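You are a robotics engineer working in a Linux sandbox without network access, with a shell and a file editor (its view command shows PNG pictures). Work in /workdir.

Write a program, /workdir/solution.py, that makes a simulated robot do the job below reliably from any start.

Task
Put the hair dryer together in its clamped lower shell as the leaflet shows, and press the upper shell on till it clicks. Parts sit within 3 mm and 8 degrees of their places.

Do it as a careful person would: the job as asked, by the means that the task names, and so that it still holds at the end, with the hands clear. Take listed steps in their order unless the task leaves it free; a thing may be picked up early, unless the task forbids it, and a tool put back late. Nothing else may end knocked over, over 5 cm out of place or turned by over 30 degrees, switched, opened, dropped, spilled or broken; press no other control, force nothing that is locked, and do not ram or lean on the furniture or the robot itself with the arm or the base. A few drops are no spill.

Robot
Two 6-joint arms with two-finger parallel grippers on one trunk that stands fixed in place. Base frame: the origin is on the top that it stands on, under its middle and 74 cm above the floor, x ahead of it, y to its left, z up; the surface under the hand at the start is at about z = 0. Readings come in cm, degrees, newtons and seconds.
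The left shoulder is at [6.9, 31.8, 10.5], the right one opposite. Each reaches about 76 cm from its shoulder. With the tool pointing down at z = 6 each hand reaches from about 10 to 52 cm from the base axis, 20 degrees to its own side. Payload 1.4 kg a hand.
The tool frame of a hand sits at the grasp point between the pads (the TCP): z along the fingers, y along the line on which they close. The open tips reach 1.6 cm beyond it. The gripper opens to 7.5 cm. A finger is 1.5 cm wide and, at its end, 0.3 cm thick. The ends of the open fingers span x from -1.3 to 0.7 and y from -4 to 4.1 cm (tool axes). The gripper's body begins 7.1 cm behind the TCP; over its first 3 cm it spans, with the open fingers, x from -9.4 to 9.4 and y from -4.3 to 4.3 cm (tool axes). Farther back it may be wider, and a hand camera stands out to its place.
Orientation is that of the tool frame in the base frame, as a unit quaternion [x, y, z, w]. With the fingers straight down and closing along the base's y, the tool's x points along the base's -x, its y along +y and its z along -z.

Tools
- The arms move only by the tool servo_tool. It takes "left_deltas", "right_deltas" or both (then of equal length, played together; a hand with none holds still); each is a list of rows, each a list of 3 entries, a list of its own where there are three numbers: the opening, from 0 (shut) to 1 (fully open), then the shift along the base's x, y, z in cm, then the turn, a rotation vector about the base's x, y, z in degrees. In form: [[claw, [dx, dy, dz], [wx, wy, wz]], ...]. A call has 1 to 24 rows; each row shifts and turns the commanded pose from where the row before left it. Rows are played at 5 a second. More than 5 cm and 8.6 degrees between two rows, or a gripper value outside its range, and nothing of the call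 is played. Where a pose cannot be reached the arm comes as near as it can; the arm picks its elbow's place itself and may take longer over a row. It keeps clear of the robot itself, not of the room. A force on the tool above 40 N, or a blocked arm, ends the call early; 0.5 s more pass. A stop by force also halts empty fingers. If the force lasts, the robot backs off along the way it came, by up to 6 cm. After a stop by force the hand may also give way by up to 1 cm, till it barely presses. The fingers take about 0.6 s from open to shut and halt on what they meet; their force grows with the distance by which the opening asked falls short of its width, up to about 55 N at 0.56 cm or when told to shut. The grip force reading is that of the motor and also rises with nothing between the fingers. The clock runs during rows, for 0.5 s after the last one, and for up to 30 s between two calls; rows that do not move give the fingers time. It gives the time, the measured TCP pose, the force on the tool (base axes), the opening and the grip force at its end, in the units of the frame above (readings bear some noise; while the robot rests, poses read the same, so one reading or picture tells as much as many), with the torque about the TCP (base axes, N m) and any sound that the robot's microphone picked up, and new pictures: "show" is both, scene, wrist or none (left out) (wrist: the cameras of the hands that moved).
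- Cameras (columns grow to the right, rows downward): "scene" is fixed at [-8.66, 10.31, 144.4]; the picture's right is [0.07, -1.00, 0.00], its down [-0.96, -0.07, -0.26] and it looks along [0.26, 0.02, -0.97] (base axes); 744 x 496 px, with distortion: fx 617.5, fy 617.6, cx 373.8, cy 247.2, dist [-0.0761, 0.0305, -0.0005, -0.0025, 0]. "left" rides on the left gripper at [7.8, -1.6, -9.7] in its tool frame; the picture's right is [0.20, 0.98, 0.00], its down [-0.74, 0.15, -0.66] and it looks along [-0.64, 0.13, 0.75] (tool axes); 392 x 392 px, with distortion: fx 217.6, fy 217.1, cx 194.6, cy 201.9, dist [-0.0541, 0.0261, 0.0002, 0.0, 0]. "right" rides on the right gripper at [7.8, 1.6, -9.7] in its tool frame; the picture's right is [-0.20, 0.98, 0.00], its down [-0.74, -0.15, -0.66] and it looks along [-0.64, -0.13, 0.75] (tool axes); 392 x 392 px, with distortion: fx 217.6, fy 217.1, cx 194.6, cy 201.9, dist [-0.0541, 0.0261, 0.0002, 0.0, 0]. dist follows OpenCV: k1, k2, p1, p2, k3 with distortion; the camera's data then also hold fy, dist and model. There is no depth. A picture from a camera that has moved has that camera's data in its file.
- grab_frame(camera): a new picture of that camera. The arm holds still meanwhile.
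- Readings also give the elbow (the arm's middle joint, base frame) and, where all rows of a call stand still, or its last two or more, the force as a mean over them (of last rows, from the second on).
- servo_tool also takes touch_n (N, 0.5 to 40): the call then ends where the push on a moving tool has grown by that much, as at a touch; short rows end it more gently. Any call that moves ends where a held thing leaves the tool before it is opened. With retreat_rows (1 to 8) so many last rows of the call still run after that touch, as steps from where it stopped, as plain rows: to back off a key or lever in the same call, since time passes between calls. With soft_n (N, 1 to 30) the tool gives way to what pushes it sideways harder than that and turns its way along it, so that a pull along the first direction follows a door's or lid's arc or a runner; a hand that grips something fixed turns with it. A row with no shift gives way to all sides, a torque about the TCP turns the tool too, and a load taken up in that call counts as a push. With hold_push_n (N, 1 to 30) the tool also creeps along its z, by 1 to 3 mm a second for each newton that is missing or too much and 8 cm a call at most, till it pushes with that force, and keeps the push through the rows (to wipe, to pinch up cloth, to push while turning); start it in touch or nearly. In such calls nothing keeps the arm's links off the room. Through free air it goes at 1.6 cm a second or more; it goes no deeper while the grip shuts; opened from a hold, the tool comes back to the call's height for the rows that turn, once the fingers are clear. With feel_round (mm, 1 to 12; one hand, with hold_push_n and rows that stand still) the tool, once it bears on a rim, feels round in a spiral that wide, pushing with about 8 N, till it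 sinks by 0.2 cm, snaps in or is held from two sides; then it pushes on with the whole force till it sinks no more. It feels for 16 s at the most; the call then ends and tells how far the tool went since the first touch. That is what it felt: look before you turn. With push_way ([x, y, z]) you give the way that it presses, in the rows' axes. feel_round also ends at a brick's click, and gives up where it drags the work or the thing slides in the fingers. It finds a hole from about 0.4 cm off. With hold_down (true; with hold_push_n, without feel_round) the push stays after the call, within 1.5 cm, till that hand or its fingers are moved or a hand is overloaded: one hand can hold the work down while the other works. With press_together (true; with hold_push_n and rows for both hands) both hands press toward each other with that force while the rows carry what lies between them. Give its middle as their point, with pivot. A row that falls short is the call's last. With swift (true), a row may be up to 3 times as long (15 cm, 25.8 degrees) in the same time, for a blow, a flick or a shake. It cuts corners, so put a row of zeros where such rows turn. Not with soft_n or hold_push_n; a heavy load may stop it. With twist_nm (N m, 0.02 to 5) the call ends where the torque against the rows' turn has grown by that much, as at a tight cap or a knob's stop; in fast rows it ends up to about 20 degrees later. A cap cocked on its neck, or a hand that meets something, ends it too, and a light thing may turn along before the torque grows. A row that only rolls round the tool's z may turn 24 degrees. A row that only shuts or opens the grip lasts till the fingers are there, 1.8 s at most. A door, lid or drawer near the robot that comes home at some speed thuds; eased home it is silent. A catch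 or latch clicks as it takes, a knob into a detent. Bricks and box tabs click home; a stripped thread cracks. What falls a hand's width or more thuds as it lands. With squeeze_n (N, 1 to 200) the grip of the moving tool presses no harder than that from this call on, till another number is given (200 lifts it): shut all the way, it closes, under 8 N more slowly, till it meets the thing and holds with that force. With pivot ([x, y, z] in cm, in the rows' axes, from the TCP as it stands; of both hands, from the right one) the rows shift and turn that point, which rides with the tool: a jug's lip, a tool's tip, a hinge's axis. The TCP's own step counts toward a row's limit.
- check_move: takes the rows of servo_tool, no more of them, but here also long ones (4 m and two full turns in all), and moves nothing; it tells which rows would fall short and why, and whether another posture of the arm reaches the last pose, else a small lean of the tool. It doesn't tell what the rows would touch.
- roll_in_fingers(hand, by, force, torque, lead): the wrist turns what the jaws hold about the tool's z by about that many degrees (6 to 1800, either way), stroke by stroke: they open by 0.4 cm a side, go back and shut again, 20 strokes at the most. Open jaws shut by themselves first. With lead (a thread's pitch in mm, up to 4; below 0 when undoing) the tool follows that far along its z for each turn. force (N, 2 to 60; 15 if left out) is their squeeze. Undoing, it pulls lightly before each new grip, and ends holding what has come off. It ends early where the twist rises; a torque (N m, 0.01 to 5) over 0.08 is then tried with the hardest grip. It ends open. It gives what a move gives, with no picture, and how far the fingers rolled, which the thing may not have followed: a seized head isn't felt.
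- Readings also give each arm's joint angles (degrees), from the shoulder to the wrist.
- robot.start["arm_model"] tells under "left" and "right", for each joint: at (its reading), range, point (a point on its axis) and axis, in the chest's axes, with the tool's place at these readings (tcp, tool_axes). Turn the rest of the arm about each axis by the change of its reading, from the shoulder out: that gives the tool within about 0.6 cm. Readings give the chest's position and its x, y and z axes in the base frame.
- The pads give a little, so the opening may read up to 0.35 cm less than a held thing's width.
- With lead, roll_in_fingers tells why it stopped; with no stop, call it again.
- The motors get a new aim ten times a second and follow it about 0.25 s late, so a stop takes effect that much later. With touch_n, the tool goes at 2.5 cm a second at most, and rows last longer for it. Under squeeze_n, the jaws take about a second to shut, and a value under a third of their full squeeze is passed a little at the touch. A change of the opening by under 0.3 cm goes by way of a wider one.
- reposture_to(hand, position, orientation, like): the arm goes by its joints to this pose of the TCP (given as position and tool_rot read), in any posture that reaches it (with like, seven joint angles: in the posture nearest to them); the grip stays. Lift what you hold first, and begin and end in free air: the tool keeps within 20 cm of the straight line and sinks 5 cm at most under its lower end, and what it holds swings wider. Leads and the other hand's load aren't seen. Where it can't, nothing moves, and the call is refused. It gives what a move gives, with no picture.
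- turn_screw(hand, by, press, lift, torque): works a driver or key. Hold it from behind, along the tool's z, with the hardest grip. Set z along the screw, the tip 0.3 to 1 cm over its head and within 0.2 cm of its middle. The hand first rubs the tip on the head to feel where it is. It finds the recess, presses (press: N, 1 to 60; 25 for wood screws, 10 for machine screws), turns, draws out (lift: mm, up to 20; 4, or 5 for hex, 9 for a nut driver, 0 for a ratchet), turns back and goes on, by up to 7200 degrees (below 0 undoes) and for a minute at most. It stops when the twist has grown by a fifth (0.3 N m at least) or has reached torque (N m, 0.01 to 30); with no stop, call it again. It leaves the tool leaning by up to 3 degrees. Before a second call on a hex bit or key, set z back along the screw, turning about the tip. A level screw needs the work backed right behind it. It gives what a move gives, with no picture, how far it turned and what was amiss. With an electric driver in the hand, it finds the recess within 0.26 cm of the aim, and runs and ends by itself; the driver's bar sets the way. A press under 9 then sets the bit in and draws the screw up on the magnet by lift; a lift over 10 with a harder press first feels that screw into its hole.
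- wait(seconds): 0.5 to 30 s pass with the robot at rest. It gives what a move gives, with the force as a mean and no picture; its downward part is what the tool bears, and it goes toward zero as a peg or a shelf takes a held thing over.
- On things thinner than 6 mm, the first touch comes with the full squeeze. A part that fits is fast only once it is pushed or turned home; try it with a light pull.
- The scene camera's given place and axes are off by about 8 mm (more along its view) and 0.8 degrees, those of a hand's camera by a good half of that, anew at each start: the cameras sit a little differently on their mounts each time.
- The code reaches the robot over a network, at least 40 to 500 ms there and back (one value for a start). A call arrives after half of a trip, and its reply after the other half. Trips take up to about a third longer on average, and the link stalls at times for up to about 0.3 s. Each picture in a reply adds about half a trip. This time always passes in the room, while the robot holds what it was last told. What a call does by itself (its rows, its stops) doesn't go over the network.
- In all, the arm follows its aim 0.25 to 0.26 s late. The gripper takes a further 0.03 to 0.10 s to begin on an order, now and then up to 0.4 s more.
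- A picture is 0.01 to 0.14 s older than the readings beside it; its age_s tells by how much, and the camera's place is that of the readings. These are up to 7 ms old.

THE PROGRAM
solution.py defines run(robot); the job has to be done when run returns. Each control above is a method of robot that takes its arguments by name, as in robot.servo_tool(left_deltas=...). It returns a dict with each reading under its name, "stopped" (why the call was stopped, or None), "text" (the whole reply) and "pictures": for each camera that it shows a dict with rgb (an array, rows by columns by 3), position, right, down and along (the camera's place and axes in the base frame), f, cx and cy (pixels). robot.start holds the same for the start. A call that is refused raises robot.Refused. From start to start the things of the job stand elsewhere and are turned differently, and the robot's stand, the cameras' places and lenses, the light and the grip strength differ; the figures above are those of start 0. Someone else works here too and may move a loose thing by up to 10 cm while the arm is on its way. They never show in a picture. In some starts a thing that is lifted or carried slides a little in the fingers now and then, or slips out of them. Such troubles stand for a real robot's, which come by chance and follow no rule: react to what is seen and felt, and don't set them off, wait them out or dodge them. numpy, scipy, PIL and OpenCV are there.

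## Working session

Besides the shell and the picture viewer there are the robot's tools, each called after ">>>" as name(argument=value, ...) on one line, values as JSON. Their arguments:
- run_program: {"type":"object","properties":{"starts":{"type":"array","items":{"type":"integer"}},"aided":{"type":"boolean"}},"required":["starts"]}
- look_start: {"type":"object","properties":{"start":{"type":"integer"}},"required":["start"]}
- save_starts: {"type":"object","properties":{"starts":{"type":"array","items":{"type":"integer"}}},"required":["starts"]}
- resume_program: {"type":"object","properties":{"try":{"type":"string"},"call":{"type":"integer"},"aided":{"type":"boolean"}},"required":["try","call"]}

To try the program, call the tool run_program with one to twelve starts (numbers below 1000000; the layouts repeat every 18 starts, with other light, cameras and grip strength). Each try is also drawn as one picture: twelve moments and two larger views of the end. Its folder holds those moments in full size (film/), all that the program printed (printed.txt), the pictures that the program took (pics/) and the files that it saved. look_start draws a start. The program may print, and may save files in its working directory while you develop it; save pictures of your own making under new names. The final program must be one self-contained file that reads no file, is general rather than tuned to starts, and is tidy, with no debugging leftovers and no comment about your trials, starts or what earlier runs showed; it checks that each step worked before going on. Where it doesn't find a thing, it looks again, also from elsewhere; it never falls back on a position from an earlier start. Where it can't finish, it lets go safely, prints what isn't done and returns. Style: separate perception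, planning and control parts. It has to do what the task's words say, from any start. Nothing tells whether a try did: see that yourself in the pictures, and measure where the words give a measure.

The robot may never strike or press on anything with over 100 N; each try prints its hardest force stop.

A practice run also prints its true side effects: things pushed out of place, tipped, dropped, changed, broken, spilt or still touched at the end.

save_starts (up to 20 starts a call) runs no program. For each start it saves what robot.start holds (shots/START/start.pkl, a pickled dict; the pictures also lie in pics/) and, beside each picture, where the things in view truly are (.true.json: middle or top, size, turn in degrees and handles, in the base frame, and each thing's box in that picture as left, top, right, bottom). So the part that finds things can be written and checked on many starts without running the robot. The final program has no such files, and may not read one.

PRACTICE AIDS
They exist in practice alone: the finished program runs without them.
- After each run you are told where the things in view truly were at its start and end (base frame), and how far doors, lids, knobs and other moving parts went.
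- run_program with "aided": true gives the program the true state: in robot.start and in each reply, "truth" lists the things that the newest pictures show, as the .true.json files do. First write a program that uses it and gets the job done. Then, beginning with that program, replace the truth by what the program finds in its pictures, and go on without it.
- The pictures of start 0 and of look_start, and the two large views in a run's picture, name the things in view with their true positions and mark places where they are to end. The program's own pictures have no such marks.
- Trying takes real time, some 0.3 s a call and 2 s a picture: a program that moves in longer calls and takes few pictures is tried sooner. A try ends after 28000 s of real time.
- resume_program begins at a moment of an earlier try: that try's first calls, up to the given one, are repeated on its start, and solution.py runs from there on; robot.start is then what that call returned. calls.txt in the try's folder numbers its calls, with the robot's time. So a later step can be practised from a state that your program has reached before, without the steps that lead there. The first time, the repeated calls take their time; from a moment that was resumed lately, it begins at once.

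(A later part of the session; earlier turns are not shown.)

```bash
cd /workdir; cat src/40_world.py
```

```text
# ======================================================================================================================
# Perception: finding things and keeping track of them
# ======================================================================================================================

FAR = 2000.     # height of an eye that looks straight down on things


def rated_fit(picture, thing, others, T, prior, spread):
    fit = fit_edges(picture, thing.mesh, others, T, prior, spread)
    if fit:
        fit.quality = np.sqrt(max(fit.colours, 0) * fit.edges) / thing.clarity
    return fit


def distinct(places):
    return [place for k, place in enumerate(places) if all(length(place - earlier) > 1.2 for earlier in places[:k])]


def top_probes(thing, rest):
    """Points, paints and weights that tell a thing from above: its upper faces, and a rim where it is not."""
    corners = apply(rest, thing.mesh.vertices)
    step = np.clip(thing.mesh.radius / 25, .2, .6)
    xs, ys = (np.arange(low - 2, high + 2, step) for low, high in zip(corners.min(0)[:2], corners.max(0)[:2]))
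    xy = grid(xs, ys)
    rays = np.c_[xy * [-1, 1] / FAR, np.ones(len(xy))]
    depth, owner, paint, _ = cast(rays, [(thing.mesh, inv(shift(z=FAR) @ DOWN) @ rest)], np.zeros(3))
    away, nearest = distance_transform_edt((owner < 0).reshape(len(xs), -1), step, return_indices=True)
    away, nearest = away.ravel(), (nearest[0] * len(ys) + nearest[1]).ravel()
    groups = [np.flatnonzero((owner == 0) & (paint == k)) for k in np.unique(paint[owner == 0])]
    shares = np.sqrt([len(group) for group in groups])
    groups = [thinned(group, 1 + int(130 * share / shares.sum())) for group, share in zip(groups, shares)]
    inside, rim = np.concatenate(groups), thinned(np.flatnonzero((away > 1.1) & (away < 1.9)), 60)
    chosen = np.r_[inside, rim]
    weights = np.r_[np.full(len(inside), 1 / len(inside)), np.full(len(rim), -.8 / len(rim))]
    return np.c_[xy[chosen], FAR - depth[nearest[chosen]]], paint[nearest[chosen]], weights


class TopView:
    """Pictures laid over one another on level planes. Masked pixels are left out."""
    CELL, PAD = .5, 64
    XS, YS = np.arange(-16, 100, CELL), np.arange(-70, 90, CELL)
    CELLS = grid(XS, YS).reshape(len(XS), len(YS), 2)
    LEVELS = np.array([.3, 1.8, 3.2, 4.6, 6.5, 10, 14, 18, 22])

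    def __init__(self, pictures, masks):
        self.pictures, self.masks, self.layers = pictures, masks, {}

    def layer(self, level):
        """For each paint, its share in each cell; and how well each cell has been seen."""
        if level not in self.layers:
            cells = np.insert(self.CELLS, 2, self.LEVELS[level], -1)
            total, seen = np.zeros((len(PAINTS), *cells.shape[:2]), np.float32), np.zeros(cells.shape[:2], np.float32)
            for picture, mask in zip(self.pictures, self.masks):
                P = apply(inv(picture.pose), cells)
                uv = picture.lens.project(P).astype(np.float32)
                fineness = picture.lens.focal[0] * (picture.pose[2, 3] - cells[..., 2]) / np.square(P).sum(-1)
                weight = picture.shows(P) * (sample(mask.astype(np.uint8), uv) == 0) * np.clip(fineness, 0, 8) ** 2
                total += np.array([sample(paint, uv) for paint in picture.paints]) * weight.astype(np.float32)
                seen += weight
            self.layers[level] = (total / (seen + .3)).astype(np.uint8), seen
        return self.layers[level]

    def share(self, paint):
        return self.layer(0)[0][PAINT[paint]] / 255

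    def spots(self, level, paint, size):
        """A paint's share without the areas that are wider than that."""
        shares, seen = self.layer(level)
        areas = np.where(seen > .5, shares[paint] / (1 - .3 / (seen + .31)), 255).astype(np.float32)
        areas = cv2.morphologyEx(areas, cv2.MORPH_OPEN, np.ones((int(max(size, 8) / self.CELL) | 1,) * 2, np.uint8))
        return np.maximum(shares[paint] - areas, 0)

    def matches(self, thing, rest, allowed, count):
        """The places where a thing matches best: (score, pose), the best first."""
        points, paints, weights = top_probes(thing, rest)
        levels = abs(points[:, 2:] - self.LEVELS).argmin(1)
        maps = {key: np.pad(self.spots(*key, 2.4 * thing.mesh.radius), self.PAD) for key in set(zip(levels, paints))}
        yaws = np.linspace(0, 360, int(np.clip(4 * thing.mesh.radius, 8, 60)), endpoint=False)
        best, best_yaw = np.full(allowed.shape, -1, np.float32), np.zeros(allowed.shape)
        for yaw in yaws:
            score = np.zeros_like(best)
            offsets = np.round(apply(rz(yaw), points)[:, :2] / self.CELL).astype(int) + self.PAD
            for (i, j), level, paint, weight in zip(offsets, levels, paints, weights):
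                cv2.scaleAdd(maps[level, paint][i:i + len(self.XS), j:j + len(self.YS)], weight / 255, score, score)
            best_yaw[score > best] = yaw
            best = np.maximum(best, score)
        best, found = np.where(allowed, best, -1), []
        for _ in range(count):
            at = np.unravel_index(best.argmax(), best.shape)
            found.append((float(best[at]), shift(*self.CELLS[at]) @ rz(best_yaw[at]) @ rest))
            best[length(self.CELLS - self.CELLS[at]) < max(3, thing.mesh.radius / 2)] = -1
        return found


class World:
    """What the robot knows: the filter, the things in it, the top view and the room that is free of walls."""
    GOOD = .6       # the quality from which a fit is believed

    def __init__(self, start):
        self.belief, self.rng = Belief(start), np.random.default_rng(0)
        self.known, self.survey, self.overview, self.inland = [], [], None, None
        self.opening, self.widths, self.tones, self.evidence = {}, {}, {}, {}
        self.read(start)
        self.footing = np.vstack([self.balls(hand)[0][:, :2] for hand in HANDS] + [[(-35, -38), (-35, 38)]])
        self.walls = ConvexHull(self.footing).equations

    def read(self, reply):
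        for hand in HANDS:
            self.belief.read(hand, joint_angles(hand, read_pose(reply, hand)))
            self.opening[hand] = reply[f'{hand}_opening']

    def pose(self, thing):
        return self.belief.body(thing.name)

    def put(self, thing, T, sigmas, holder=None):
        self.belief.put(thing.name, T, sigmas, holder)
        if thing not in self.known:
            self.known.append(thing)

    def forget(self, thing):
        self.known = [other for other in self.known if other is not thing]
        self.evidence.pop(thing, None)

    def tie(self, thing, anchor, offset, sigmas):
        """Put a thing at about that offset from another."""
        self.put(thing, self.pose(anchor) @ offset, [9, 9, 9, 30, 30, 30])
        self.belief.absorb(lambda x: inv(self.belief.body(anchor.name, x)) @ self.belief.body(thing.name, x),
                           offset, inv(covariance(offset, sigmas)))

    def holder(self, thing):
        return self.belief.holder[thing.name] if thing in self.known else None

    def in_dryer(self, part):
        return inv(self.pose(LOWER_SHELL)) @ self.pose(part)

    def homes(self, part):
        """Where a part belongs in the dryer and, if it is a disc, in the rack."""
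        racked = [self.pose(RACK) @ DISCS[part.name][0]] if part in DISC_PARTS and RACK in self.known else []
        return [self.pose(LOWER_SHELL) @ part.seat] + racked

    def held(self, hand):
        return next((thing for thing in self.known if self.belief.holder[thing.name] == hand), None)

    def blocks(self, but=()):
        return STAND + [block.placed(self.pose(thing)) for thing in self.known
                        if thing not in but and not self.belief.holder[thing.name] for block in thing.blocks]

    def balls(self, hand):
        return robot_balls(hand, self.belief.joints(hand), self.opening[hand])

    def support(self, xy, radius):
        """Height of the table or of the plate that lies on it there, and whether that is all even."""
        point = np.r_[xy, TRAY_Z / 2]
        if min(block.distance(np.r_[xy, z]) for block in self.blocks(but=PARTS) for z in (2., 4.)) < radius / 2:
            return PLATE_Z, False
        for thing, z in ((LOWER_SHELL, PLATE_Z), (RACK, TRAY_Z)):
            if thing in self.known:
                plate = thing.blocks[0].placed(self.pose(thing))
                beyond = (abs(apply(inv(plate.T), point)) - plate.half)[:2].max()
                if beyond < radius:
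                    return z * (beyond < 0), beyond < -radius
        near = length(TopView.CELLS - xy)
        ring = (near > radius / 2) & (near < radius + 1.5)
        blue, table = (self.overview.share(paint)[ring].sum() + 1e-6 for paint in ('blue', 'table'))
        return TRAY_Z * (blue > table), min(blue, table) < .15 * max(blue, table)

    # ---- pictures

    def picture(self, camera, data):
        tones = self.tones.setdefault(camera, [])
        tones.append(table_tone(data['rgb'], tones))
        picture = Picture(camera, data, tones[-1])
        picture.pose = self.belief.camera(camera)
        sets = [POST_BALLS.T[:3].T, POST_BALLS[:, 3]], *([values[:ARM_BALL_COUNT if hand == camera else None]
                                                          for values in self.balls(hand)] for hand in HANDS)
        picture.cover_with_balls(*map(np.concatenate, zip(*sets)))
        if camera in HANDS:
            picture.posture, picture.gripper = self.belief.posture[camera], gripper_mesh(camera, self.opening[camera])
        return picture

    @contextmanager
    def at(self, picture):
        """Go back to the posture in which a picture was taken."""
        now = self.belief.posture.get(picture.camera)
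        if now:
            self.belief.assume(picture.camera, picture.posture)
        picture.pose = self.belief.camera(picture.camera)
        yield
        picture.pose = self.belief.camera(picture.camera)
        if now:
            self.belief.assume(picture.camera, now)

    def bodies(self, picture, but=None):
        """Meshes and poses, in the camera's frame, of all that may hide something in a picture."""
        bodies = [(thing.mesh, inv(picture.pose) @ self.pose(thing)) for thing in self.known if thing is not but]
        if picture.gripper:
            bodies.append((picture.gripper, inv(self.belief.local((picture.camera, 'mount')))))
        return bodies

    def beside(self, picture, thing, T):
        """Those of the bodies that lie in the same direction as a thing at T."""
        def cone(mesh, at):
            middle = apply(at, mesh.middle)
            return unit(middle), np.arcsin(mesh.radius / length(middle)) if length(middle) > mesh.radius else np.pi
        axis, angle = cone(thing.mesh, T)
        return [body for body in self.bodies(picture, thing)
                if np.arccos(np.clip(cone(*body)[0] @ axis, -1, 1)) < angle + cone(*body)[1] + .1]

    def top_view(self, pictures, but=()):
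        """The top view without the robot's hands and the known things. Plates stay in it, as things may lie on them."""
        masks = []
        for picture in pictures:
            with self.at(picture):
                shown = [thing.mesh for thing in but]
                solids = [solid for mesh, T in self.bodies(picture) if mesh not in shown for solid in moved(T, *mesh.solids)
                          if solid[2] != PAINT['blue']]
                masks.append(picture.silhouette(solids, 4) | (picture.raw.min(-1) > GLARE))
        return TopView(pictures, masks)

    def map_room(self):
        """Bring the top view up to date. There is no wall where there is table."""
        self.overview = self.top_view(self.survey, but=PARTS)
        table = (self.overview.share('table') > .6).astype(np.uint8)
        table = cv2.morphologyEx(table, cv2.MORPH_OPEN, cv2.getStructuringElement(cv2.MORPH_ELLIPSE, (11, 11))) > 0
        self.walls = ConvexHull(np.vstack([self.footing, TopView.CELLS[table]])).equations
        edges = ConvexHull(np.vstack([[(3, -40), (3, 40), (10, 0)], TopView.CELLS[table]])).equations
        self.inland = -(TopView.CELLS @ edges[:, :2].T + edges[:, 2]).max(-1)

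    def wall_distance(self, points):
        return -(points[..., :2] @ self.walls[:, :2].T + self.walls[:, 2]).max(-1)

    # ---- fitting

    def calibrate(self, picture):
        """Find how a hand's camera sits from the fingers in its picture."""
        def relation(x):
            return inv(self.belief.local((picture.camera, 'mount'), x))
        T, spread = self.belief.predict(relation)
        fit = fit_edges(picture, picture.gripper, [], fit_colours(picture, picture.gripper, [], T, spread, self.rng)[1], T, spread)
        if fit and fit.edges > .5:
            self.belief.absorb(relation, fit.T, fit.information, fit.pull)
        return bool(fit and fit.edges > .5)

    def relation(self, picture, thing):
        return lambda x: inv(self.belief.camera(picture.camera, x)) @ self.belief.body(thing.name, x)

    def fit(self, picture, thing, T, spread):
        others = self.beside(picture, thing, T)
        return rated_fit(picture, thing, others, fit_colours(picture, thing.mesh, others, T, spread, self.rng)[1], T, spread)

    def track(self, picture, thing, leeway=None):
        """Refine a known thing's pose from a picture. With a leeway, also try whether it has moved by that much."""
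        with self.at(picture):
            relation = self.relation(picture, thing)
            T, spread = self.belief.predict(relation)
            fit = self.fit(picture, thing, T, spread)
            if leeway:
                wide = self.fit(picture, thing, T, spread + self.belief.spread(thing.name, leeway))
                lifted = wide and self.holder(thing) and (picture.pose @ (wide.T - T))[2, 3] > -.1
                if wide and wide.quality > max(self.GOOD, (fit.quality if fit else 0) + (.3 if lifted else .1)):
                    self.belief.loosen(thing.name, leeway)
                    fit = wide
            if not fit or fit.quality < self.GOOD or fit.size < 8:
                return None
            self.belief.absorb(relation, fit.T, fit.information, fit.pull)
        if thing in self.evidence:
            self.evidence[thing] += self.direction(picture, thing)
        return fit

    def bears_out(self, picture, part):
        """Tell whether a picture leaves no doubt that a part is where it is believed to be."""
        fit = self.track(picture, part)
        return bool(fit and fit.quality > part.sure)

    def direction(self, picture, part):
        """The area in a picture that speaks for a part's direction, less that which speaks for the opposite one."""
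        with self.at(picture):
            T = inv(picture.pose) @ self.pose(part)
            others = self.beside(picture, part, T)
        step = part.mesh.radius / 25
        points = T[:3, 3] + np.insert(grid(*[np.arange(-32, 33) * step] * 2), 2, 0, 1)
        points = points[picture.shows(points)]
        column, row = (picture.lens.project(points) + .5).astype(int).T
        own, opposite = (cast(points / points[:, 2:], [(part.mesh, T @ rz(yaw)), *others], picture.pose[2, :3])[2] for yaw in (0, 180))
        return (picture.paints[own, row, column] / 255 - picture.paints[opposite, row, column] / 255).sum() * step ** 2

    def guesses(self, picture, thing, poses, sigmas, count):
        """Quality and base pose of the best fits from some poses, the best first."""
        trials = []
        with self.at(picture):
            camera, doubt = self.belief.predict(partial(self.belief.camera, picture.camera))
            for T in poses:
                seen = inv(camera) @ T
                carry = adjoint(inv(seen))
                spread, others = covariance(T, sigmas) + carry @ doubt @ carry.T, self.beside(picture, thing, seen)
                trials.append((*fit_colours(picture, thing.mesh, others, seen, spread, self.rng), seen, spread, others))
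            fits = [rated_fit(picture, thing, others, found, seen, spread)
                    for _, found, seen, spread, others in sorted(trials, key=lambda trial: -trial[0])[:count]]
        return sorted([(fit.quality, camera @ fit.T, fit) for fit in fits if fit and fit.size > 8], key=lambda guess: -guess[0])

    def adopt(self, picture, thing, T, fit, sigmas):
        self.put(thing, T, sigmas)
        with self.at(picture):
            self.belief.absorb(self.relation(picture, thing), fit.T, fit.information, fit.pull)

    def best_pictures(self, pictures, thing, T, least=1.):
        """Those of the pictures that show a thing at T, the best first."""
        merits = []
        for picture in pictures:
            P = apply(inv(picture.pose) @ T, thinned(thing.mesh.points, 100))
            shown = picture.shows(P) & (P[:, 1] < (0 if picture.gripper else np.inf))
            merits.append(shown.mean() ** 2 * picture.lens.focal[0] / length(P).mean())
        return [pictures[k] for k in np.argsort(merits)[::-1] if merits[k] > least]

    def locate_fixed(self, thing, likeness=None, hints=()):
        """Find the fixture, the rack or the leaflet in the survey."""
        likeness, found = likeness or thing, []
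        matches = self.top_view(self.survey).matches(likeness, shift(), np.ones(TopView.CELLS.shape[:2], bool), 3)
        for T in [T for _, T in matches] + list(hints):
            for picture in self.best_pictures(self.survey, thing, T)[:2]:
                found += [(*guess, picture) for guess in self.guesses(picture, likeness, [T], [2, 2, .03, .05, .05, 4], 1)]
        if found:
            quality, T, fit, picture = max(found, key=lambda guess: guess[0])
            if quality > self.GOOD:
                self.adopt(picture, thing, upright(T, 0.), fit, [4, 4, .03, .05, .05, 6])

    def study_survey(self):
        """Find the fixed things that are still missing, and with them the room."""
        if LOWER_SHELL not in self.known:
            self.locate_fixed(LOWER_SHELL)
        if RACK not in self.known:
            self.locate_fixed(RACK, FULL_RACK)
            for part in DISC_PARTS * (RACK in self.known):
                self.tie(part, RACK, DISCS[part.name][0], [.1, .1, .05, 2, .1, 1])
        if LEAFLET not in self.known:
            behind = [upright(self.pose(LOWER_SHELL), 0) @ shift(11, y) for y in (-4, 0, 4) if LOWER_SHELL in self.known]
            self.locate_fixed(LEAFLET, hints=behind)
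        self.map_room()

    def remoteness(self, T):
        """How much it speaks against a find that it is far from the dryer."""
        return max(length((T - self.pose(LOWER_SHELL))[:2, 3]) - 55, 0) / 60

    def candidates(self, part, rests, pictures, near=None):
        """Places where a loose part may lie, by all the pictures together and by the last one alone."""
        cells = np.insert(TopView.CELLS, 2, .3, -1)
        barred = STAND + ([BEHIND_LEAFLET.placed(self.pose(LEAFLET))] if LEAFLET in self.known else [])
        allowed = np.min([area.distance(cells) for area in barred] + [self.inland], 0) > min(part.mesh.radius / 2, 3)
        if near is not None:
            allowed &= length(TopView.CELLS - near[:2]) < 13 + part.mesh.radius / 2
        places = []
        for group in [pictures] + [pictures[-1:]] * (len(pictures) > 1):
            view = self.top_view(group)
            matches = [(score - self.remoteness(T), T) for rest in rests for score, T in view.matches(part, rest, allowed, 3)]
            matches.sort(key=lambda match: -match[0])
            places += distinct([part.middle(T) for score, T in matches if score > max(.1, .6 * matches[0][0])])[:3]
        return distinct(places + ([] if near is None else [near]))

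    def strays(self, part, picture):
        """Places on the known things where a picture shows a part's colours instead of theirs."""
        step, own = 3, np.unique(part.mesh.paints)
        columns, rows = (np.arange(0, size, step) for size in picture.lens.size)
        uv = grid(columns, rows)
        with self.at(picture):
            rays, bodies = picture.lens.rays(uv), self.bodies(picture, part)
            depth, owner, paint, _ = cast(rays, bodies, picture.pose[2, :3])
        on = np.isin(owner, [k for k, (mesh, _) in enumerate(bodies) if mesh not in (picture.gripper, LEAFLET.mesh)])
        points = rays * np.where(on, depth, 0)[:, None]
        alien = PAINT_TONES[own] @ PAINT_TONES[paint].T == 0
        shown = (picture.paints[own][:, ::step, ::step].swapaxes(1, 2).reshape(len(own), -1) / 255 * alien).max(0)
        marked = np.flatnonzero(picture.shows(points) & (shown > .5))
        area, places = np.square(step * depth[marked] / picture.lens.focal[0]), []
        together = length(rays[marked, None] - rays[marked]) * depth[marked, None] < part.mesh.radius
        while len(places) < 2 and len(marked) and (together @ area).max() > .25 * part.mesh.radius ** 2:
            group = together[(together @ area).argmax()]
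            middle = rays[marked[group]].mean(0) * (np.percentile(depth[marked[group]], 25) - part.mesh.radius / 3)
            places.append(apply(picture.pose, middle))
            area = area * ~group
        return places

    def sunk(self, part, T):
        """The share of a part at T that would lie below the top of the table, the fixture or the rack's holders."""
        points, eye = apply(T, thinned(part.mesh.points, 60)), shift(*T[:2, 3], FAR) @ DOWN
        P = apply(inv(eye), points)
        solid = [LOWER_SHELL] + [RACK] * (RACK in self.known and part not in DISC_PARTS)
        bodies = [(thing.mesh, inv(eye) @ self.pose(thing)) for thing in solid]
        tops = np.clip(FAR - cast(P / P[:, 2:], bodies, np.zeros(3))[0], 0, part.seat[2, 3] - .5)
        return np.mean(points[:, 2] < tops - .4)

    def borrowed(self, part, T):
        """How much it speaks against a disc at T that it may be the face of another."""
        rim = apply(T, thinned(part.mesh.points, 60))
        others = [other for other in DISC_PARTS if part in DISC_PARTS and other in self.known and other is not part]
        return sum(.3 * np.mean(other.blocks[0].placed(self.pose(other)).distance(rim) < .6) for other in others)

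    def best_guess(self, pictures, part, poses, sigmas):
        """The best fit from some poses: its quality in all the pictures, the pose it came from and its fit to the first."""
        best = 0., None, None
        for quality, T, fit in self.guesses(pictures[0], part, poses, sigmas, max(5, len(poses) // 8))[:3 + len(poses) // 50]:
            others = [self.guesses(picture, part, [T], [.3, .3, .2, 1, 1, 3], 1) for picture in pictures[1:]]
            quality = np.mean([quality] + [guess[0][0] if guess else quality - .15 for guess in others])
            quality -= self.sunk(part, T) + self.borrowed(part, T) + self.remoteness(T)
            if quality > best[0]:
                start = min(poses, key=lambda pose: length(difference(pose, T)[3:]))
                best = quality, shift(*(T - start)[:2, 3]) @ start, fit
        return best

    def lying(self, part, xy, rests):
        """Poses in which a part may lie at a place, and how far it may be from one of them."""
        z, even = self.support(xy, min(part.mesh.radius, 4 if part in DISC_PARTS else 2.5))
        poses = [shift(*(xy - part.middle(rz(yaw) @ rest)[:2]), z) @ rz(yaw) @ rest
                 for rest in rests for yaw in np.arange(0, 180 if part.reversible and not part.round else 360, 30)]
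        tilt = min(6, 20 / part.mesh.radius)
        return poses, [.6, .6, *([.05, 1, 1] if even and part is not UPPER_SHELL else [.3, tilt, tilt]), 12, 12 * part.round]

    def caught(self, part, place):
        """The same for a part that may be caught on something in any way."""
        turns = Rotation.concatenate([Rotation.create_group('I') * Rotation.random(random_state=self.rng) for _ in range(3)])
        return list(pose(turns, place - turns.apply(part.mesh.middle))), [.5, .5, .5, 12, 12, 12, 0]

    def trials(self, part, pictures, near, hints):
        """Groups of poses to try for a part, the likely ones first: bonus, poses and how far it may be from them."""
        places = self.candidates(part, part.rests[:1], pictures, near)
        for place in places:
            yield -.03, *self.lying(part, place[:2], part.rests[:1])
        for T in hints:
            yield 0., [T], [.4, .4, .3, 5, 5, 5, 12 * part.round]
        if unusual := part.rests[1:] + part.props:
            places = distinct(self.candidates(part, unusual, pictures, near) + places)
            for place in places:
                yield -.07, *self.lying(part, place[:2], unusual)
        if near is not None:
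            places = [place for picture in pictures[-2:] for place in self.strays(part, picture)] + [
                place for place in places if not self.support(place[:2], part.mesh.radius)[1]]
            for place in distinct([place for place in places if length(place - near) < 15])[:3]:
                yield -.12, *self.caught(part, place)

    def recognise(self, part, pictures, near=None, hints=()):
        """Look for a loose part in some pictures and take it in. Hints are poses in which it may well be.
        Gives the quality of the find, or 0."""
        self.forget(part)
        best = self.GOOD,
        for bonus, poses, sigmas in self.trials(part, pictures, near, hints):
            if chosen := self.best_pictures(pictures, part, poses[0])[:2]:
                quality, T, fit = self.best_guess(chosen, part, poses, sigmas)
                if quality + bonus > best[0]:
                    best = quality + bonus, chosen, T, fit, np.multiply(sigmas, [6, 6, 1, 1, 1, 2.5, 1])
            if best[0] > part.sure + .1:
                break
        if len(best) == 1:
            return 0.
        quality, (first, *others), *guess = best
        self.adopt(first, part, *guess)
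        for picture in others:
            self.track(picture, part)
        return quality

    def turn_round(self, part):
        """Take a part to be turned end for end."""
        self.put(part, self.belief.local(part.name) @ rz(180), [.5, .5, .2, 3, 3, 5], self.holder(part))
        self.evidence[part] *= -1

    def settle_direction(self, part, pictures, earlier):
        """Turn a part round if the pictures, or sure earlier poses, say so. Tells whether they leave no doubt.
        Every later picture of it adds to the evidence."""
        if not part.lookalike:
            return True
        evidence = sum(self.direction(picture, part) for picture in pictures)
        for T, (yaw, weight) in product(earlier, ((0, 2), (180, -2))):
            change = difference(T, self.pose(part) @ rz(yaw))
            evidence += weight * (length(change[:3]) < 1.5 and length(change[3:]) < 35)
        self.evidence[part] = evidence
        if evidence < 0:
            self.turn_round(part)
            for picture in pictures:
                self.track(picture, part)
        return abs(evidence) > 1

    def touch_down(self, part, z):
        """Take in that a held part has come to rest with its origin at that height."""
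        T = shift(z=z - self.pose(part)[2, 3]) @ self.pose(part)
        self.belief.absorb(partial(self.belief.body, part.name), T, inv(covariance(T, [50, 50, .1, 500, 500, 500])))
```

```bash
cd /workdir; cat src/60_arm.py; cat dev/trace_.py
```

```text
# ======================================================================================================================
# Control: one arm
# ======================================================================================================================

class Setback(Exception):
    """A step did not work out. The job goes on from how things stand."""


def line(start, goal, step):
    """Poses along a straight line, without its start."""
    move = difference(start, goal)
    count = int(max(length(move[:3]) / step, length(move[3:]) / (3 * step))) + 1
    return list(stepped(start, np.outer(np.arange(1, count + 1) / count, move)))


class Arm:
    """Moves a hand to true poses. The bias is what the command needs on top to overcome sag and friction."""
    BIAS_LIMIT = np.array([1., 1., 1.4, 3., 3., 3.])
    CLOSE = np.array([.01, .01, .03, .08, .08, .08])
    USUAL_LAG = np.array([.9, .9, 1.6, 2.6, 2.6, 2.6])
    TOUCH, FIRM = .7, 1.1    # a hand that lags so far behind its aim has met something, or pushes on it
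    STRAIN = 18.             # so has one that feels this force

    def __init__(self, robot, world, hand):
        self.robot, self.world, self.hand = robot, world, hand
        self.command, self.bias = read_pose(robot.start, hand), np.zeros(6)
        self.claw, self.reply, self.clicked = min(world.opening[hand] / FULL_OPENING, 1.), robot.start, False

    @property
    def tool(self):
        return self.world.belief.tool(self.hand)

    @property
    def strained(self):
        return length(self.reply[f'{self.hand}_force']) > self.STRAIN

    def command_at(self, q):
        """The command that takes the joints to q."""
        plain = tool_pose(self.hand, np.clip(self.world.belief.readings_at(self.hand, q), JOINT_LOW - 1, JOINT_HIGH + 1))
        biased = stepped(plain, self.bias)
        return biased if joint_room(joint_angles(self.hand, biased)) > -3 else plain

    def command_for(self, T):
        q = self.world.belief.joints_for(self.hand, T)
        if joint_room(q) < -4:
            raise Setback(f'the {self.hand} hand cannot reach there')
        return self.command_at(q)

    def resync(self):
        """Take the measured pose for the commanded one, which is not known after a stop."""
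        self.command, self.bias = read_pose(self.reply, self.hand), np.zeros(6)

    def send(self, commands, **options):
        """Play commanded poses. Steps that are too long for one row are split."""
        poses = [self.command]
        for command in commands:
            move = difference(poses[-1], command)
            poses += line(poses[-1], command, 2.5) if length(move[:3]) > 4.8 or length(move[3:]) > 8.4 else [command]
        for first in range(0, len(poses) - 1, 24):
            part = np.array(poses[first:first + 25])
            rows = [[self.claw, step[:3].tolist(), step[3:].tolist()] for step in difference(part[:-1], part[1:])]
            self.reply = self.robot.servo_tool(**{f'{self.hand}_deltas': rows}, show='none', **options)
            self.world.read(self.reply)
            self.clicked |= any(word in str(self.reply.get('heard')) for word in ('snap', 'click'))
            self.command = part[-1]
            if self.reply['stopped'] or 'out of reach' in self.reply['text']:
                self.resync()
                raise Setback(self.reply['stopped'] or f'the {self.hand} hand fell short')

    def set_opening(self, opening, **options):
        self.claw = float(np.clip(opening / FULL_OPENING, 0, 1))
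        self.send([self.command] * 2, **options)

    def look(self):
        return self.world.picture(self.hand, self.robot.grab_frame(camera=self.hand)['pictures'][self.hand])

    def travel(self, q, opening=None):
        """Go to a posture by a clear path. An empty hand takes on a new opening on the way."""
        widest = max(self.world.opening[self.hand], opening or 0)
        path = Space(self.world, self.hand, widest).path(self.world.belief.joints(self.hand), q)
        if path is None:
            raise Setback(f'no clear path for the {self.hand} hand')
        if opening is not None:
            self.claw = min(opening / FULL_OPENING, 1.)
        commands = []
        for posture in path[1:]:
            self.bias *= .8
            commands.append(self.command_at(posture))
        self.send(commands + commands[-1:])
        if (abs(difference(self.command, read_pose(self.reply, self.hand))) > self.USUAL_LAG).any():
            self.send([self.command] * 3)
            if (abs(difference(self.command, read_pose(self.reply, self.hand))) > self.USUAL_LAG).any():
                self.resync()
                self.send([self.command_at(q)] * 2)

    def glide(self, goal, step=.7):
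        """Go to a pose in a straight line."""
        self.send([self.command_for(T) for T in line(self.tool, goal, step)])

    def height_over(self, goal):
        return self.tool[2, 3] - goal[2, 3]

    def correct(self, goal, upward=True):
        """Add to the bias from what is missing to the goal."""
        error = difference(self.tool, goal)
        error -= np.clip(error, -self.CLOSE, self.CLOSE)
        error[2] = error[2] if upward else min(error[2], 0)
        self.bias = np.clip(self.bias + .6 * error, -self.BIAS_LIMIT, self.BIAS_LIMIT)

    def settle(self, goal, sideways, upward=.2, tries=6):
        """Go to a pose and work off the remaining error."""
        self.glide(goal)
        for _ in range(tries):
            error = difference(self.tool, goal)
            if length(error[:2]) < sideways and abs(error[2]) < upward and length(error[3:]) < 1 or self.strained:
                break
            self.correct(goal)
            self.send([self.command_for(goal)])

    def line_up(self, goal, height, sideways):
        """Come down in short steps to that height over a pose. The joints do not turn back, so friction stays the same."""
        aim = shift(z=self.height_over(goal)) @ goal
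        self.send([self.command_for(aim)])
        for _ in range(12):
            error, left = difference(self.tool, goal), self.height_over(goal)
            if left < height + .12 and length(error[:2]) < sideways and length(error[3:]) < .5 or self.strained:
                break
            self.correct(aim, upward=False)
            aim = shift(z=np.clip(height, left - .3, left)) @ goal
            self.send([self.command_for(aim)])

    def lower(self, goal, sideways=.3, lag=TOUCH):
        """Go down in short steps, each once the hand is on the line to a pose, till something holds it up."""
        aim, waited = self.height_over(goal), 0
        while aim > -2.5 and self.height_over(goal) - aim < lag and not self.strained:
            self.correct(shift(z=self.height_over(goal)) @ goal)
            astray = length(difference(self.tool, goal)[:2]) > sideways and self.height_over(goal) > .4
            waited = waited + 1 if astray and waited < 2 else 0
            aim -= 0 if waited else .3
            self.send([self.command_for(shift(z=aim) @ goal)])

    def straddle(self, goal):
        """Set the open fingers down round a flat thing that barely fits between them. One goes first and nudges it."""
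        closing, tip = unit(goal[:3, 1] * [1, 1, 0]), apply(goal, [0, FULL_OPENING / 2, TIP])

        def beside(out, roll):
            return twist(np.r_[tip + out * closing, roll * DEG * np.cross([0, 0, 1], closing)]) @ shift(*-tip) @ goal
        self.line_up(beside(.5, 5), .7, .1)
        self.lower(beside(.5, 5), .1)
        level = shift(z=self.height_over(beside(.5, 5)))
        self.settle(level @ beside(-.4, 5), .08)
        self.glide(level @ beside(-.4, 0), .2)
        self.lower(level @ beside(-.4, 0), .1)

    def wriggle(self, goal, size):
        """Circle round the line to a pose under a light push."""
        centre = self.command_for(shift(z=self.height_over(goal) - .4) @ goal)
        angle = np.arange(23) * .9
        radius = size * np.minimum(np.minimum(angle / 4, 1), (angle[-1] - angle) / 9)
        steps = np.c_[np.cos(angle), np.sin(angle), 0 * angle, 0 * angle, 0 * angle, 3 * np.sin(.6 * angle)]
        self.send(list(stepped(centre, steps * radius[:, None])))

    def push(self, goal, depth):
        """Aim that far below the present height, on the line down to a pose."""
        self.send(line(self.command, self.command_for(shift(z=self.height_over(goal) - depth) @ goal), .2))
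"""dev wrapper: logs calls, pictures and world snapshots; drivers"""
import pickle, time, copy, os, traceback, numpy as np, sys
np.set_printoptions(precision=2, suppress=True, linewidth=190)
class Tap:
    def __init__(s, robot):
        s._r, s.start, s.Refused, s.n, s.f, s.truth, s.last = robot, robot.start, robot.Refused, 0, open('calls.pkl', 'wb'), {}, robot.start
        s.note('start', {}, robot.start)
    def note(s, name, kw, r):
        for t in r.get('truth', []): s.truth[t['name']] = t
        pickle.dump((name, kw, r), s.f); s.f.flush(); s.last = r
    def __getattr__(s, name):
        def call(**kw):
            r = getattr(s._r, name)(**kw); s.n += 1; s.note(name, kw, r)
            if r.get('stopped'): print('   [%d] STOPPED' % s.n, r['stopped'])
            for l in r.get('text','').splitlines():
                if any(x in l for x in ('sound','heard','click','thud','crack','microphone')): print('   [%d]' % s.n, l)
            return r
        return call
def drive(S, robot, name, arg):
    import importlib, drivers
    tap = Tap(robot); t = time.process_time()
    try: getattr(drivers, name)(S, tap, arg)
    except Exception: traceback.print_exc(file=sys.stdout)
    import resource
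    print('calls', tap.n, 'cpu %.0f s' % (time.process_time() - t), 'robot time', tap.last.get('t'), 'MB', resource.getrusage(0).ru_maxrss // 1024)
def load(run):
    out = []
    with open(f'/workdir/runs/{run}/calls.pkl', 'rb') as f:
        while True:
            try: out.append(pickle.load(f))
            except EOFError: return out
```

```bash
cd /workdir; cat dev/drivers.py; cat dev/state.py; cat tmp/r5.py; cat dev/lg.py; cat dev/endcheck.py
```

```text
import numpy as np, pickle, time, functools
NAMES={'upper shell':'upper dryer shell'}
def instrument(S, tap):
    f=open('log.txt','w'); tr=open('tracks.pkl','wb'); st={'goal':None}
    def log(*a): print('[%d]'%tap.n,*a,file=f,flush=True)
    def wrap(cls,name):
        def deco(fn):
            old=getattr(cls,name); setattr(cls,name,lambda self,*a,**k: fn(old,self,*a,**k))
        return deco
    def yaw(T): return np.degrees(np.arctan2(T[1,0]-T[0,1],T[0,0]+T[1,1]))
    def vs(w,th):
        t=tap.truth.get(NAMES.get(th.name,th.name))
        if th not in w.known or th not in S.PARTS: return ''
        T=w.pose(th); s='at %s y%.0f'%(th.middle(T),yaw(T))
        if t: s+=' err %s y%.0f (t%s)'%(th.middle(T)-t['centre'],(yaw(T)-t['yaw']-90+90)%180-90,t['tilt'])
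        if th in w.evidence: s+=' ev%.1f'%w.evidence[th]
        if w.holder(th): s+=' loc %s'%(S.untwist(w.belief.local(th.name)@S.inv(st.get('L',np.eye(4))))*[1,1,1,57.3,57.3,57.3])
        return s
    @wrap(S.World,'picture')
    def _(old,w,cam,data): p=old(w,cam,data); p.n=tap.n; return p
    @wrap(S.World,'track')
    def _(old,w,p,th,*a,**k):
        with w.at(p): T0=w.relation(p,th)(w.belief.x)
        fit=old(w,p,th,*a,**k)
        with w.at(p): T1=w.relation(p,th)(w.belief.x)
        pickle.dump((p.n,p.camera,th.name,T0,T1,fit and fit.quality),tr); tr.flush()
        d=S.difference(p.pose@T0,p.pose@T1)
        log('  track',p.n,th.name,'q%.2f c%.2f e%.2f n%d d%s'%(fit.quality,fit.colours,fit.edges,fit.size,d) if fit else 'FAIL',vs(w,th)); return fit
    @wrap(S.World,'recognise')
    def _(old,w,th,pics,*a):
        t=time.process_time(); q=old(w,th,pics,*a); log('recognise',th.name,[p.n for p in pics],'q%.2f'%q,vs(w,th),'%.0fs'%(time.process_time()-t))
        for p in pics[-3:] if a else []:
            if q:
                with w.at(p): T1=w.relation(p,th)(w.belief.x)
                pickle.dump((p.n,p.camera,th.name,T1,T1,q),tr)
        return q
    @wrap(S.Router,'next_step')
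    def _(old,r):
        t0=time.process_time(); out=old(r); cost,steps=r.chain()
        log('ROUTE',r.part.name,'NONE' if out is None else ' > '.join('%s lean%.0f w%.1f to %s'%(r.moves[m][0],180-S.tilt_of(r.places[t]@r.moves[m][1].T),r.moves[m][1].width,r.places[t][:2,3].round()) for m,o,t in steps)+' %.1f (%.0fs)'%(cost,time.process_time()-t0)); return out
    @wrap(S.Arm,'send')
    def _(old,arm,*a,**k):
        try: return old(arm,*a,**k)
        finally:
            if st['goal'] is not None: log('     ',st['what'],S.difference(st['goal'],arm.tool),'F',np.round(arm.reply[arm.hand+'_force'],1),'o',arm.reply[arm.hand+'_opening'])
    for name in ('settle','line_up','push','lower','wriggle'):
        @wrap(S.Arm,name)
        def _(old,arm,goal,*a,name=name,**k):
            st['goal'],st['what']=goal,name
            try: return old(arm,goal,*a,**k)
            finally: st['goal']=None
    @wrap(S.Arm,'set_opening')
    def _(old,arm,o,**k): old(arm,o,**k); log('opening',arm.hand,'%.2f ->'%o,arm.reply[arm.hand+'_opening'],'grip',arm.reply[arm.hand+'_grasp_force'])
    for name in ('pick','put_down','insert','find','press','recover','survey','check_inside'):
        if hasattr(S.Assembly,name):
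            @wrap(S.Assembly,name)
            def _(old,job,*a,name=name,**k):
                if name=='pick': st['L']=S.inv(a[2])@job.world.pose(a[1])
                log(name.upper(),*[getattr(x,'name',getattr(x,'hand','')) for x in a],'t',tap.last.get('t'))
                try: return old(job,*a,**k)
                except S.Setback as e: log('SETBACK',e); raise
    @wrap(S.Assembly,'in_place')
    def _(old,job,part):
        ok=old(job,part); T=job.world.in_dryer(part)
        if S.length(T[:3,3]-part.seat[:3,3])<3: log('IN PLACE?',part.name,ok,T[:3,3]-part.seat[:3,3],np.round(part.misfit(T),2),'truth',tap.truth.get(NAMES.get(part.name,part.name)))
        return ok
    return log
def job(S, tap, arg):
    log=instrument(S,tap); job=S.Assembly(tap)
    if arg is None: return job.run()
    job.prepare()
    for k in arg:
        try: job.fit(S.PARTS[k]) if k<10 else job.close()
        except S.Setback as e:
            print('GAVE UP',e)
            if any(job.world.held(h) for h in S.HANDS): break
    print('fitted',[p.name[:6] for p in job.fitted])
    job.withdraw()
def dither(S, tap, arg):
    job=S.Assembly(tap); w=job.world; rng=np.random.default_rng(1); hand='left'; arm=job.arms[hand]
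    w.survey.append(w.picture('scene', tap.start['pictures']['scene'])); w.map_room()
    for h in S.HANDS: job.park(h)
    A=np.array([.45,.8,.6,.7,.45,.5])
    def wave(amp,n,rep): return np.repeat([amp*(1-k/n)*(-1)**k for k in range(n)],rep)
    modes={'plain':None,'1.3/6/1':wave(1.3,6,1),'2/8/1':wave(2,8,1),'1.2/6/2':wave(1.2,6,2)}
    res={m:[] for m in modes}
    w.survey.append(job.scene()); w.study_survey(); base=S.shift(38,22,13.5)@S.ry(-12)@S.DOWN
    arm.travel(S.joint_angles(hand,base))
    for trial in range(9):
        for m,wv in modes.items():
            goal=S.stepped(base,rng.uniform(-1,1,6)*[2,3,1,2,2,4]); arm.bias*=.5
            arm.glide(S.shift(z=1.5)@goal); arm.glide(goal); E=[S.difference(goal,arm.tool)]
            for k in range(4):
                if wv is None: arm.correct(goal); arm.send([arm.command_for(goal)])
                else:
                    if k: arm.correct(goal)
                    else: arm.bias*=1
                    c=arm.command_for(goal); q=S.joint_angles(hand,c)
                    arm.send(list(S.tool_pose(hand,q+np.outer(wv,A*[1,1,-1,1,1,1])))+[c])
                E.append(S.difference(goal,arm.tool))
            res[m].append(E)
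    for m,E in res.items():
        E=np.array(E); print(m); 
        for k in range(5): print('   ',k,'rms',np.sqrt((E[:,k]**2).mean(0)).round(3).tolist())
def drop(S, tap, arg):
    """lets go of some parts on their way, to practise finding them again"""
    log=instrument(S,tap); job=S.Assembly(tap); job.PATIENCE=4
    fit,drops=arg; rng=np.random.default_rng(int(abs(tap.start['pictures']['scene']['position'][0])*1e4))
    left={S.PARTS[k]:int(rng.integers(4,24)) for k in drops}; old=S.Arm.send
    def send(arm,commands,**k):
        part=arm.world.held(arm.hand); commands=list(commands)
        if part not in left: return old(arm,commands,**k)
        if left[part]>len(commands): left[part]-=len(commands); return old(arm,commands,**k)
        n=left.pop(part); old(arm,commands[:n],**k)
        log('LET GO',part.name,'at',part.middle(arm.world.pose(part)))
        c=min(1,(arm.world.opening[arm.hand]+1)/7.5); z=[0,0,0]
        arm.reply=tap.servo_tool(**{arm.hand+'_deltas':[[c,z,z]]*3+[[0,z,z]]*2},show='none'); arm.world.read(arm.reply)
        raise S.Setback('let go')
    S.Arm.send=send
    job.prepare()
    for k in fit:
        try: job.fit(S.PARTS[k]) if k<10 else job.close()
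        except S.Setback as e:
            print('GAVE UP',e)
            if any(job.world.held(h) for h in S.HANDS): break
    print('fitted',[p.name[:6] for p in job.fitted])
    job.withdraw()
# rebuilds a World at some calls of a run, from its tracks
import sys,pickle; sys.path.insert(0,'/workdir/dev')
from replay import *
TH={t.name:t for t in S.PARTS+[S.RACK,S.LEAFLET,S.LOWER_SHELL]}
def tracks(run):
    out=[]
    with open(f'/workdir/runs/{run}/tracks.pkl','rb') as f:
        while True:
            try: out.append(pickle.load(f))
            except EOFError: return out
def state(run,ns,fitted):
    C=trace_.load(run); w=S.World(C[0][2]); truth={}; pics={}; done=False
    for n,(name,kw,r) in enumerate(C[:max(ns)+1]):
        for t in r.get('truth',[]): truth[t['name']]=t
        if 'left_position' in r: w.read(r)
        if n>21 and not done: w.study_survey(); done=True
        for cam,p in r.get('pictures',{}).items():
            if not done:
                pic=w.picture(cam,p); pic.n=n
                if cam!='scene': w.calibrate(pic)
                if cam=='scene' or n: w.survey.append(pic)
                if n==0 and cam=='scene': w.map_room()
            elif n in ns or n%3==0:
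                pic=w.picture(cam,p); pic.n=n
                for th in (S.LOWER_SHELL,S.RACK):
                    if th in w.known and w.best_pictures([pic],th,w.pose(th),.03): w.track(pic,th)
                if n in ns: pics[n]=pic
    for p in fitted: w.tie(p,S.LOWER_SHELL,p.seat,[.05,.05,.05,1,1,1])
    return w,[pics[n] for n in ns],truth
# router for every rest of some parts
import sys; sys.path.insert(0,'tmp')
from r1 import *
def show(tag,w,p,slack=.1):
    t0=time.time(); r=S.Router(w,p,(),slack); step=r.next_step(); cost,steps=r.chain()
    def lean(m,pl):
        if pl is None: return '-'
        T=r.places[pl]@r.moves[m][1].T; return '%.0f'%((180-S.tilt_of(T))*(1 if T[2,0]>0 else -1))
    print(tag,'NONE' if step is None else ' > '.join('%s %s/%s w%.1f to %s'%(r.moves[m][0][0],lean(m,o),lean(m,t),r.moves[m][1].width,r.places[t][:3,3].round()) for m,o,t in steps),'%.1f %.0fs'%(cost,time.time()-t0),flush=True)
if __name__=='__main__':
  for s,k,xy,yaw in eval(sys.argv[1]):
    w=world(s); p=S.PARTS[k]
    for o in S.PARTS[:k]: w.put(o,w.pose(S.LOWER_SHELL)@o.seat,[.1]*6)
    for i,rest in enumerate(p.rests):
        if len(sys.argv)>2 and i not in eval(sys.argv[2]): continue
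        w.put(p,S.shift(*xy)@S.rz(yaw)@rest,[.1]*6); show(f'{s} {p.name} rest{i}',w,p)
# lg.py RUN FIRST LAST [regex to keep] : compact view of a run's log
import sys,re
run,a,b=sys.argv[1],int(sys.argv[2]),int(sys.argv[3]); keep=sys.argv[4] if len(sys.argv)>4 else '.'
for l in open(f'/workdir/runs/{run}/log.txt'):
    m=re.match(r'\[(\d+)\]',l)
    if m and a<=int(m[1])<=b and re.search(keep,l):
        l=re.sub(r"'size': \[.*?\], |'name': '.*?', |, 'box'.*",'',l); l=re.sub(r'\s+',' ',l).replace('[ ','[').replace(' ]',']'); l=re.sub(r'(?<![\d])0\.(\d)',r'.\1',l); print(l[:200])
# endcheck.py RUN...: true poses of the inner parts before the shell goes on (aided runs), against the fixture
import sys,re,glob
for run in sorted(d for a in sys.argv[1:] for d in glob.glob(f'/workdir/runs/{a}*')):
    last={}
    for l in open(run+'/log.txt'):
        if m:=re.search(r"IN PLACE\? (.*?) (True|False).*'centre': (\[[^\]]*\]).*?'yaw': (.*?), 'tilt': (\d+)",l): last[m[1]]=f'{m[1][:6]}{m[3].replace(", "," ")}y{float(m[4]):.0f}t{m[5]}'
    print(run[14:],' '.join(last.values()))
```

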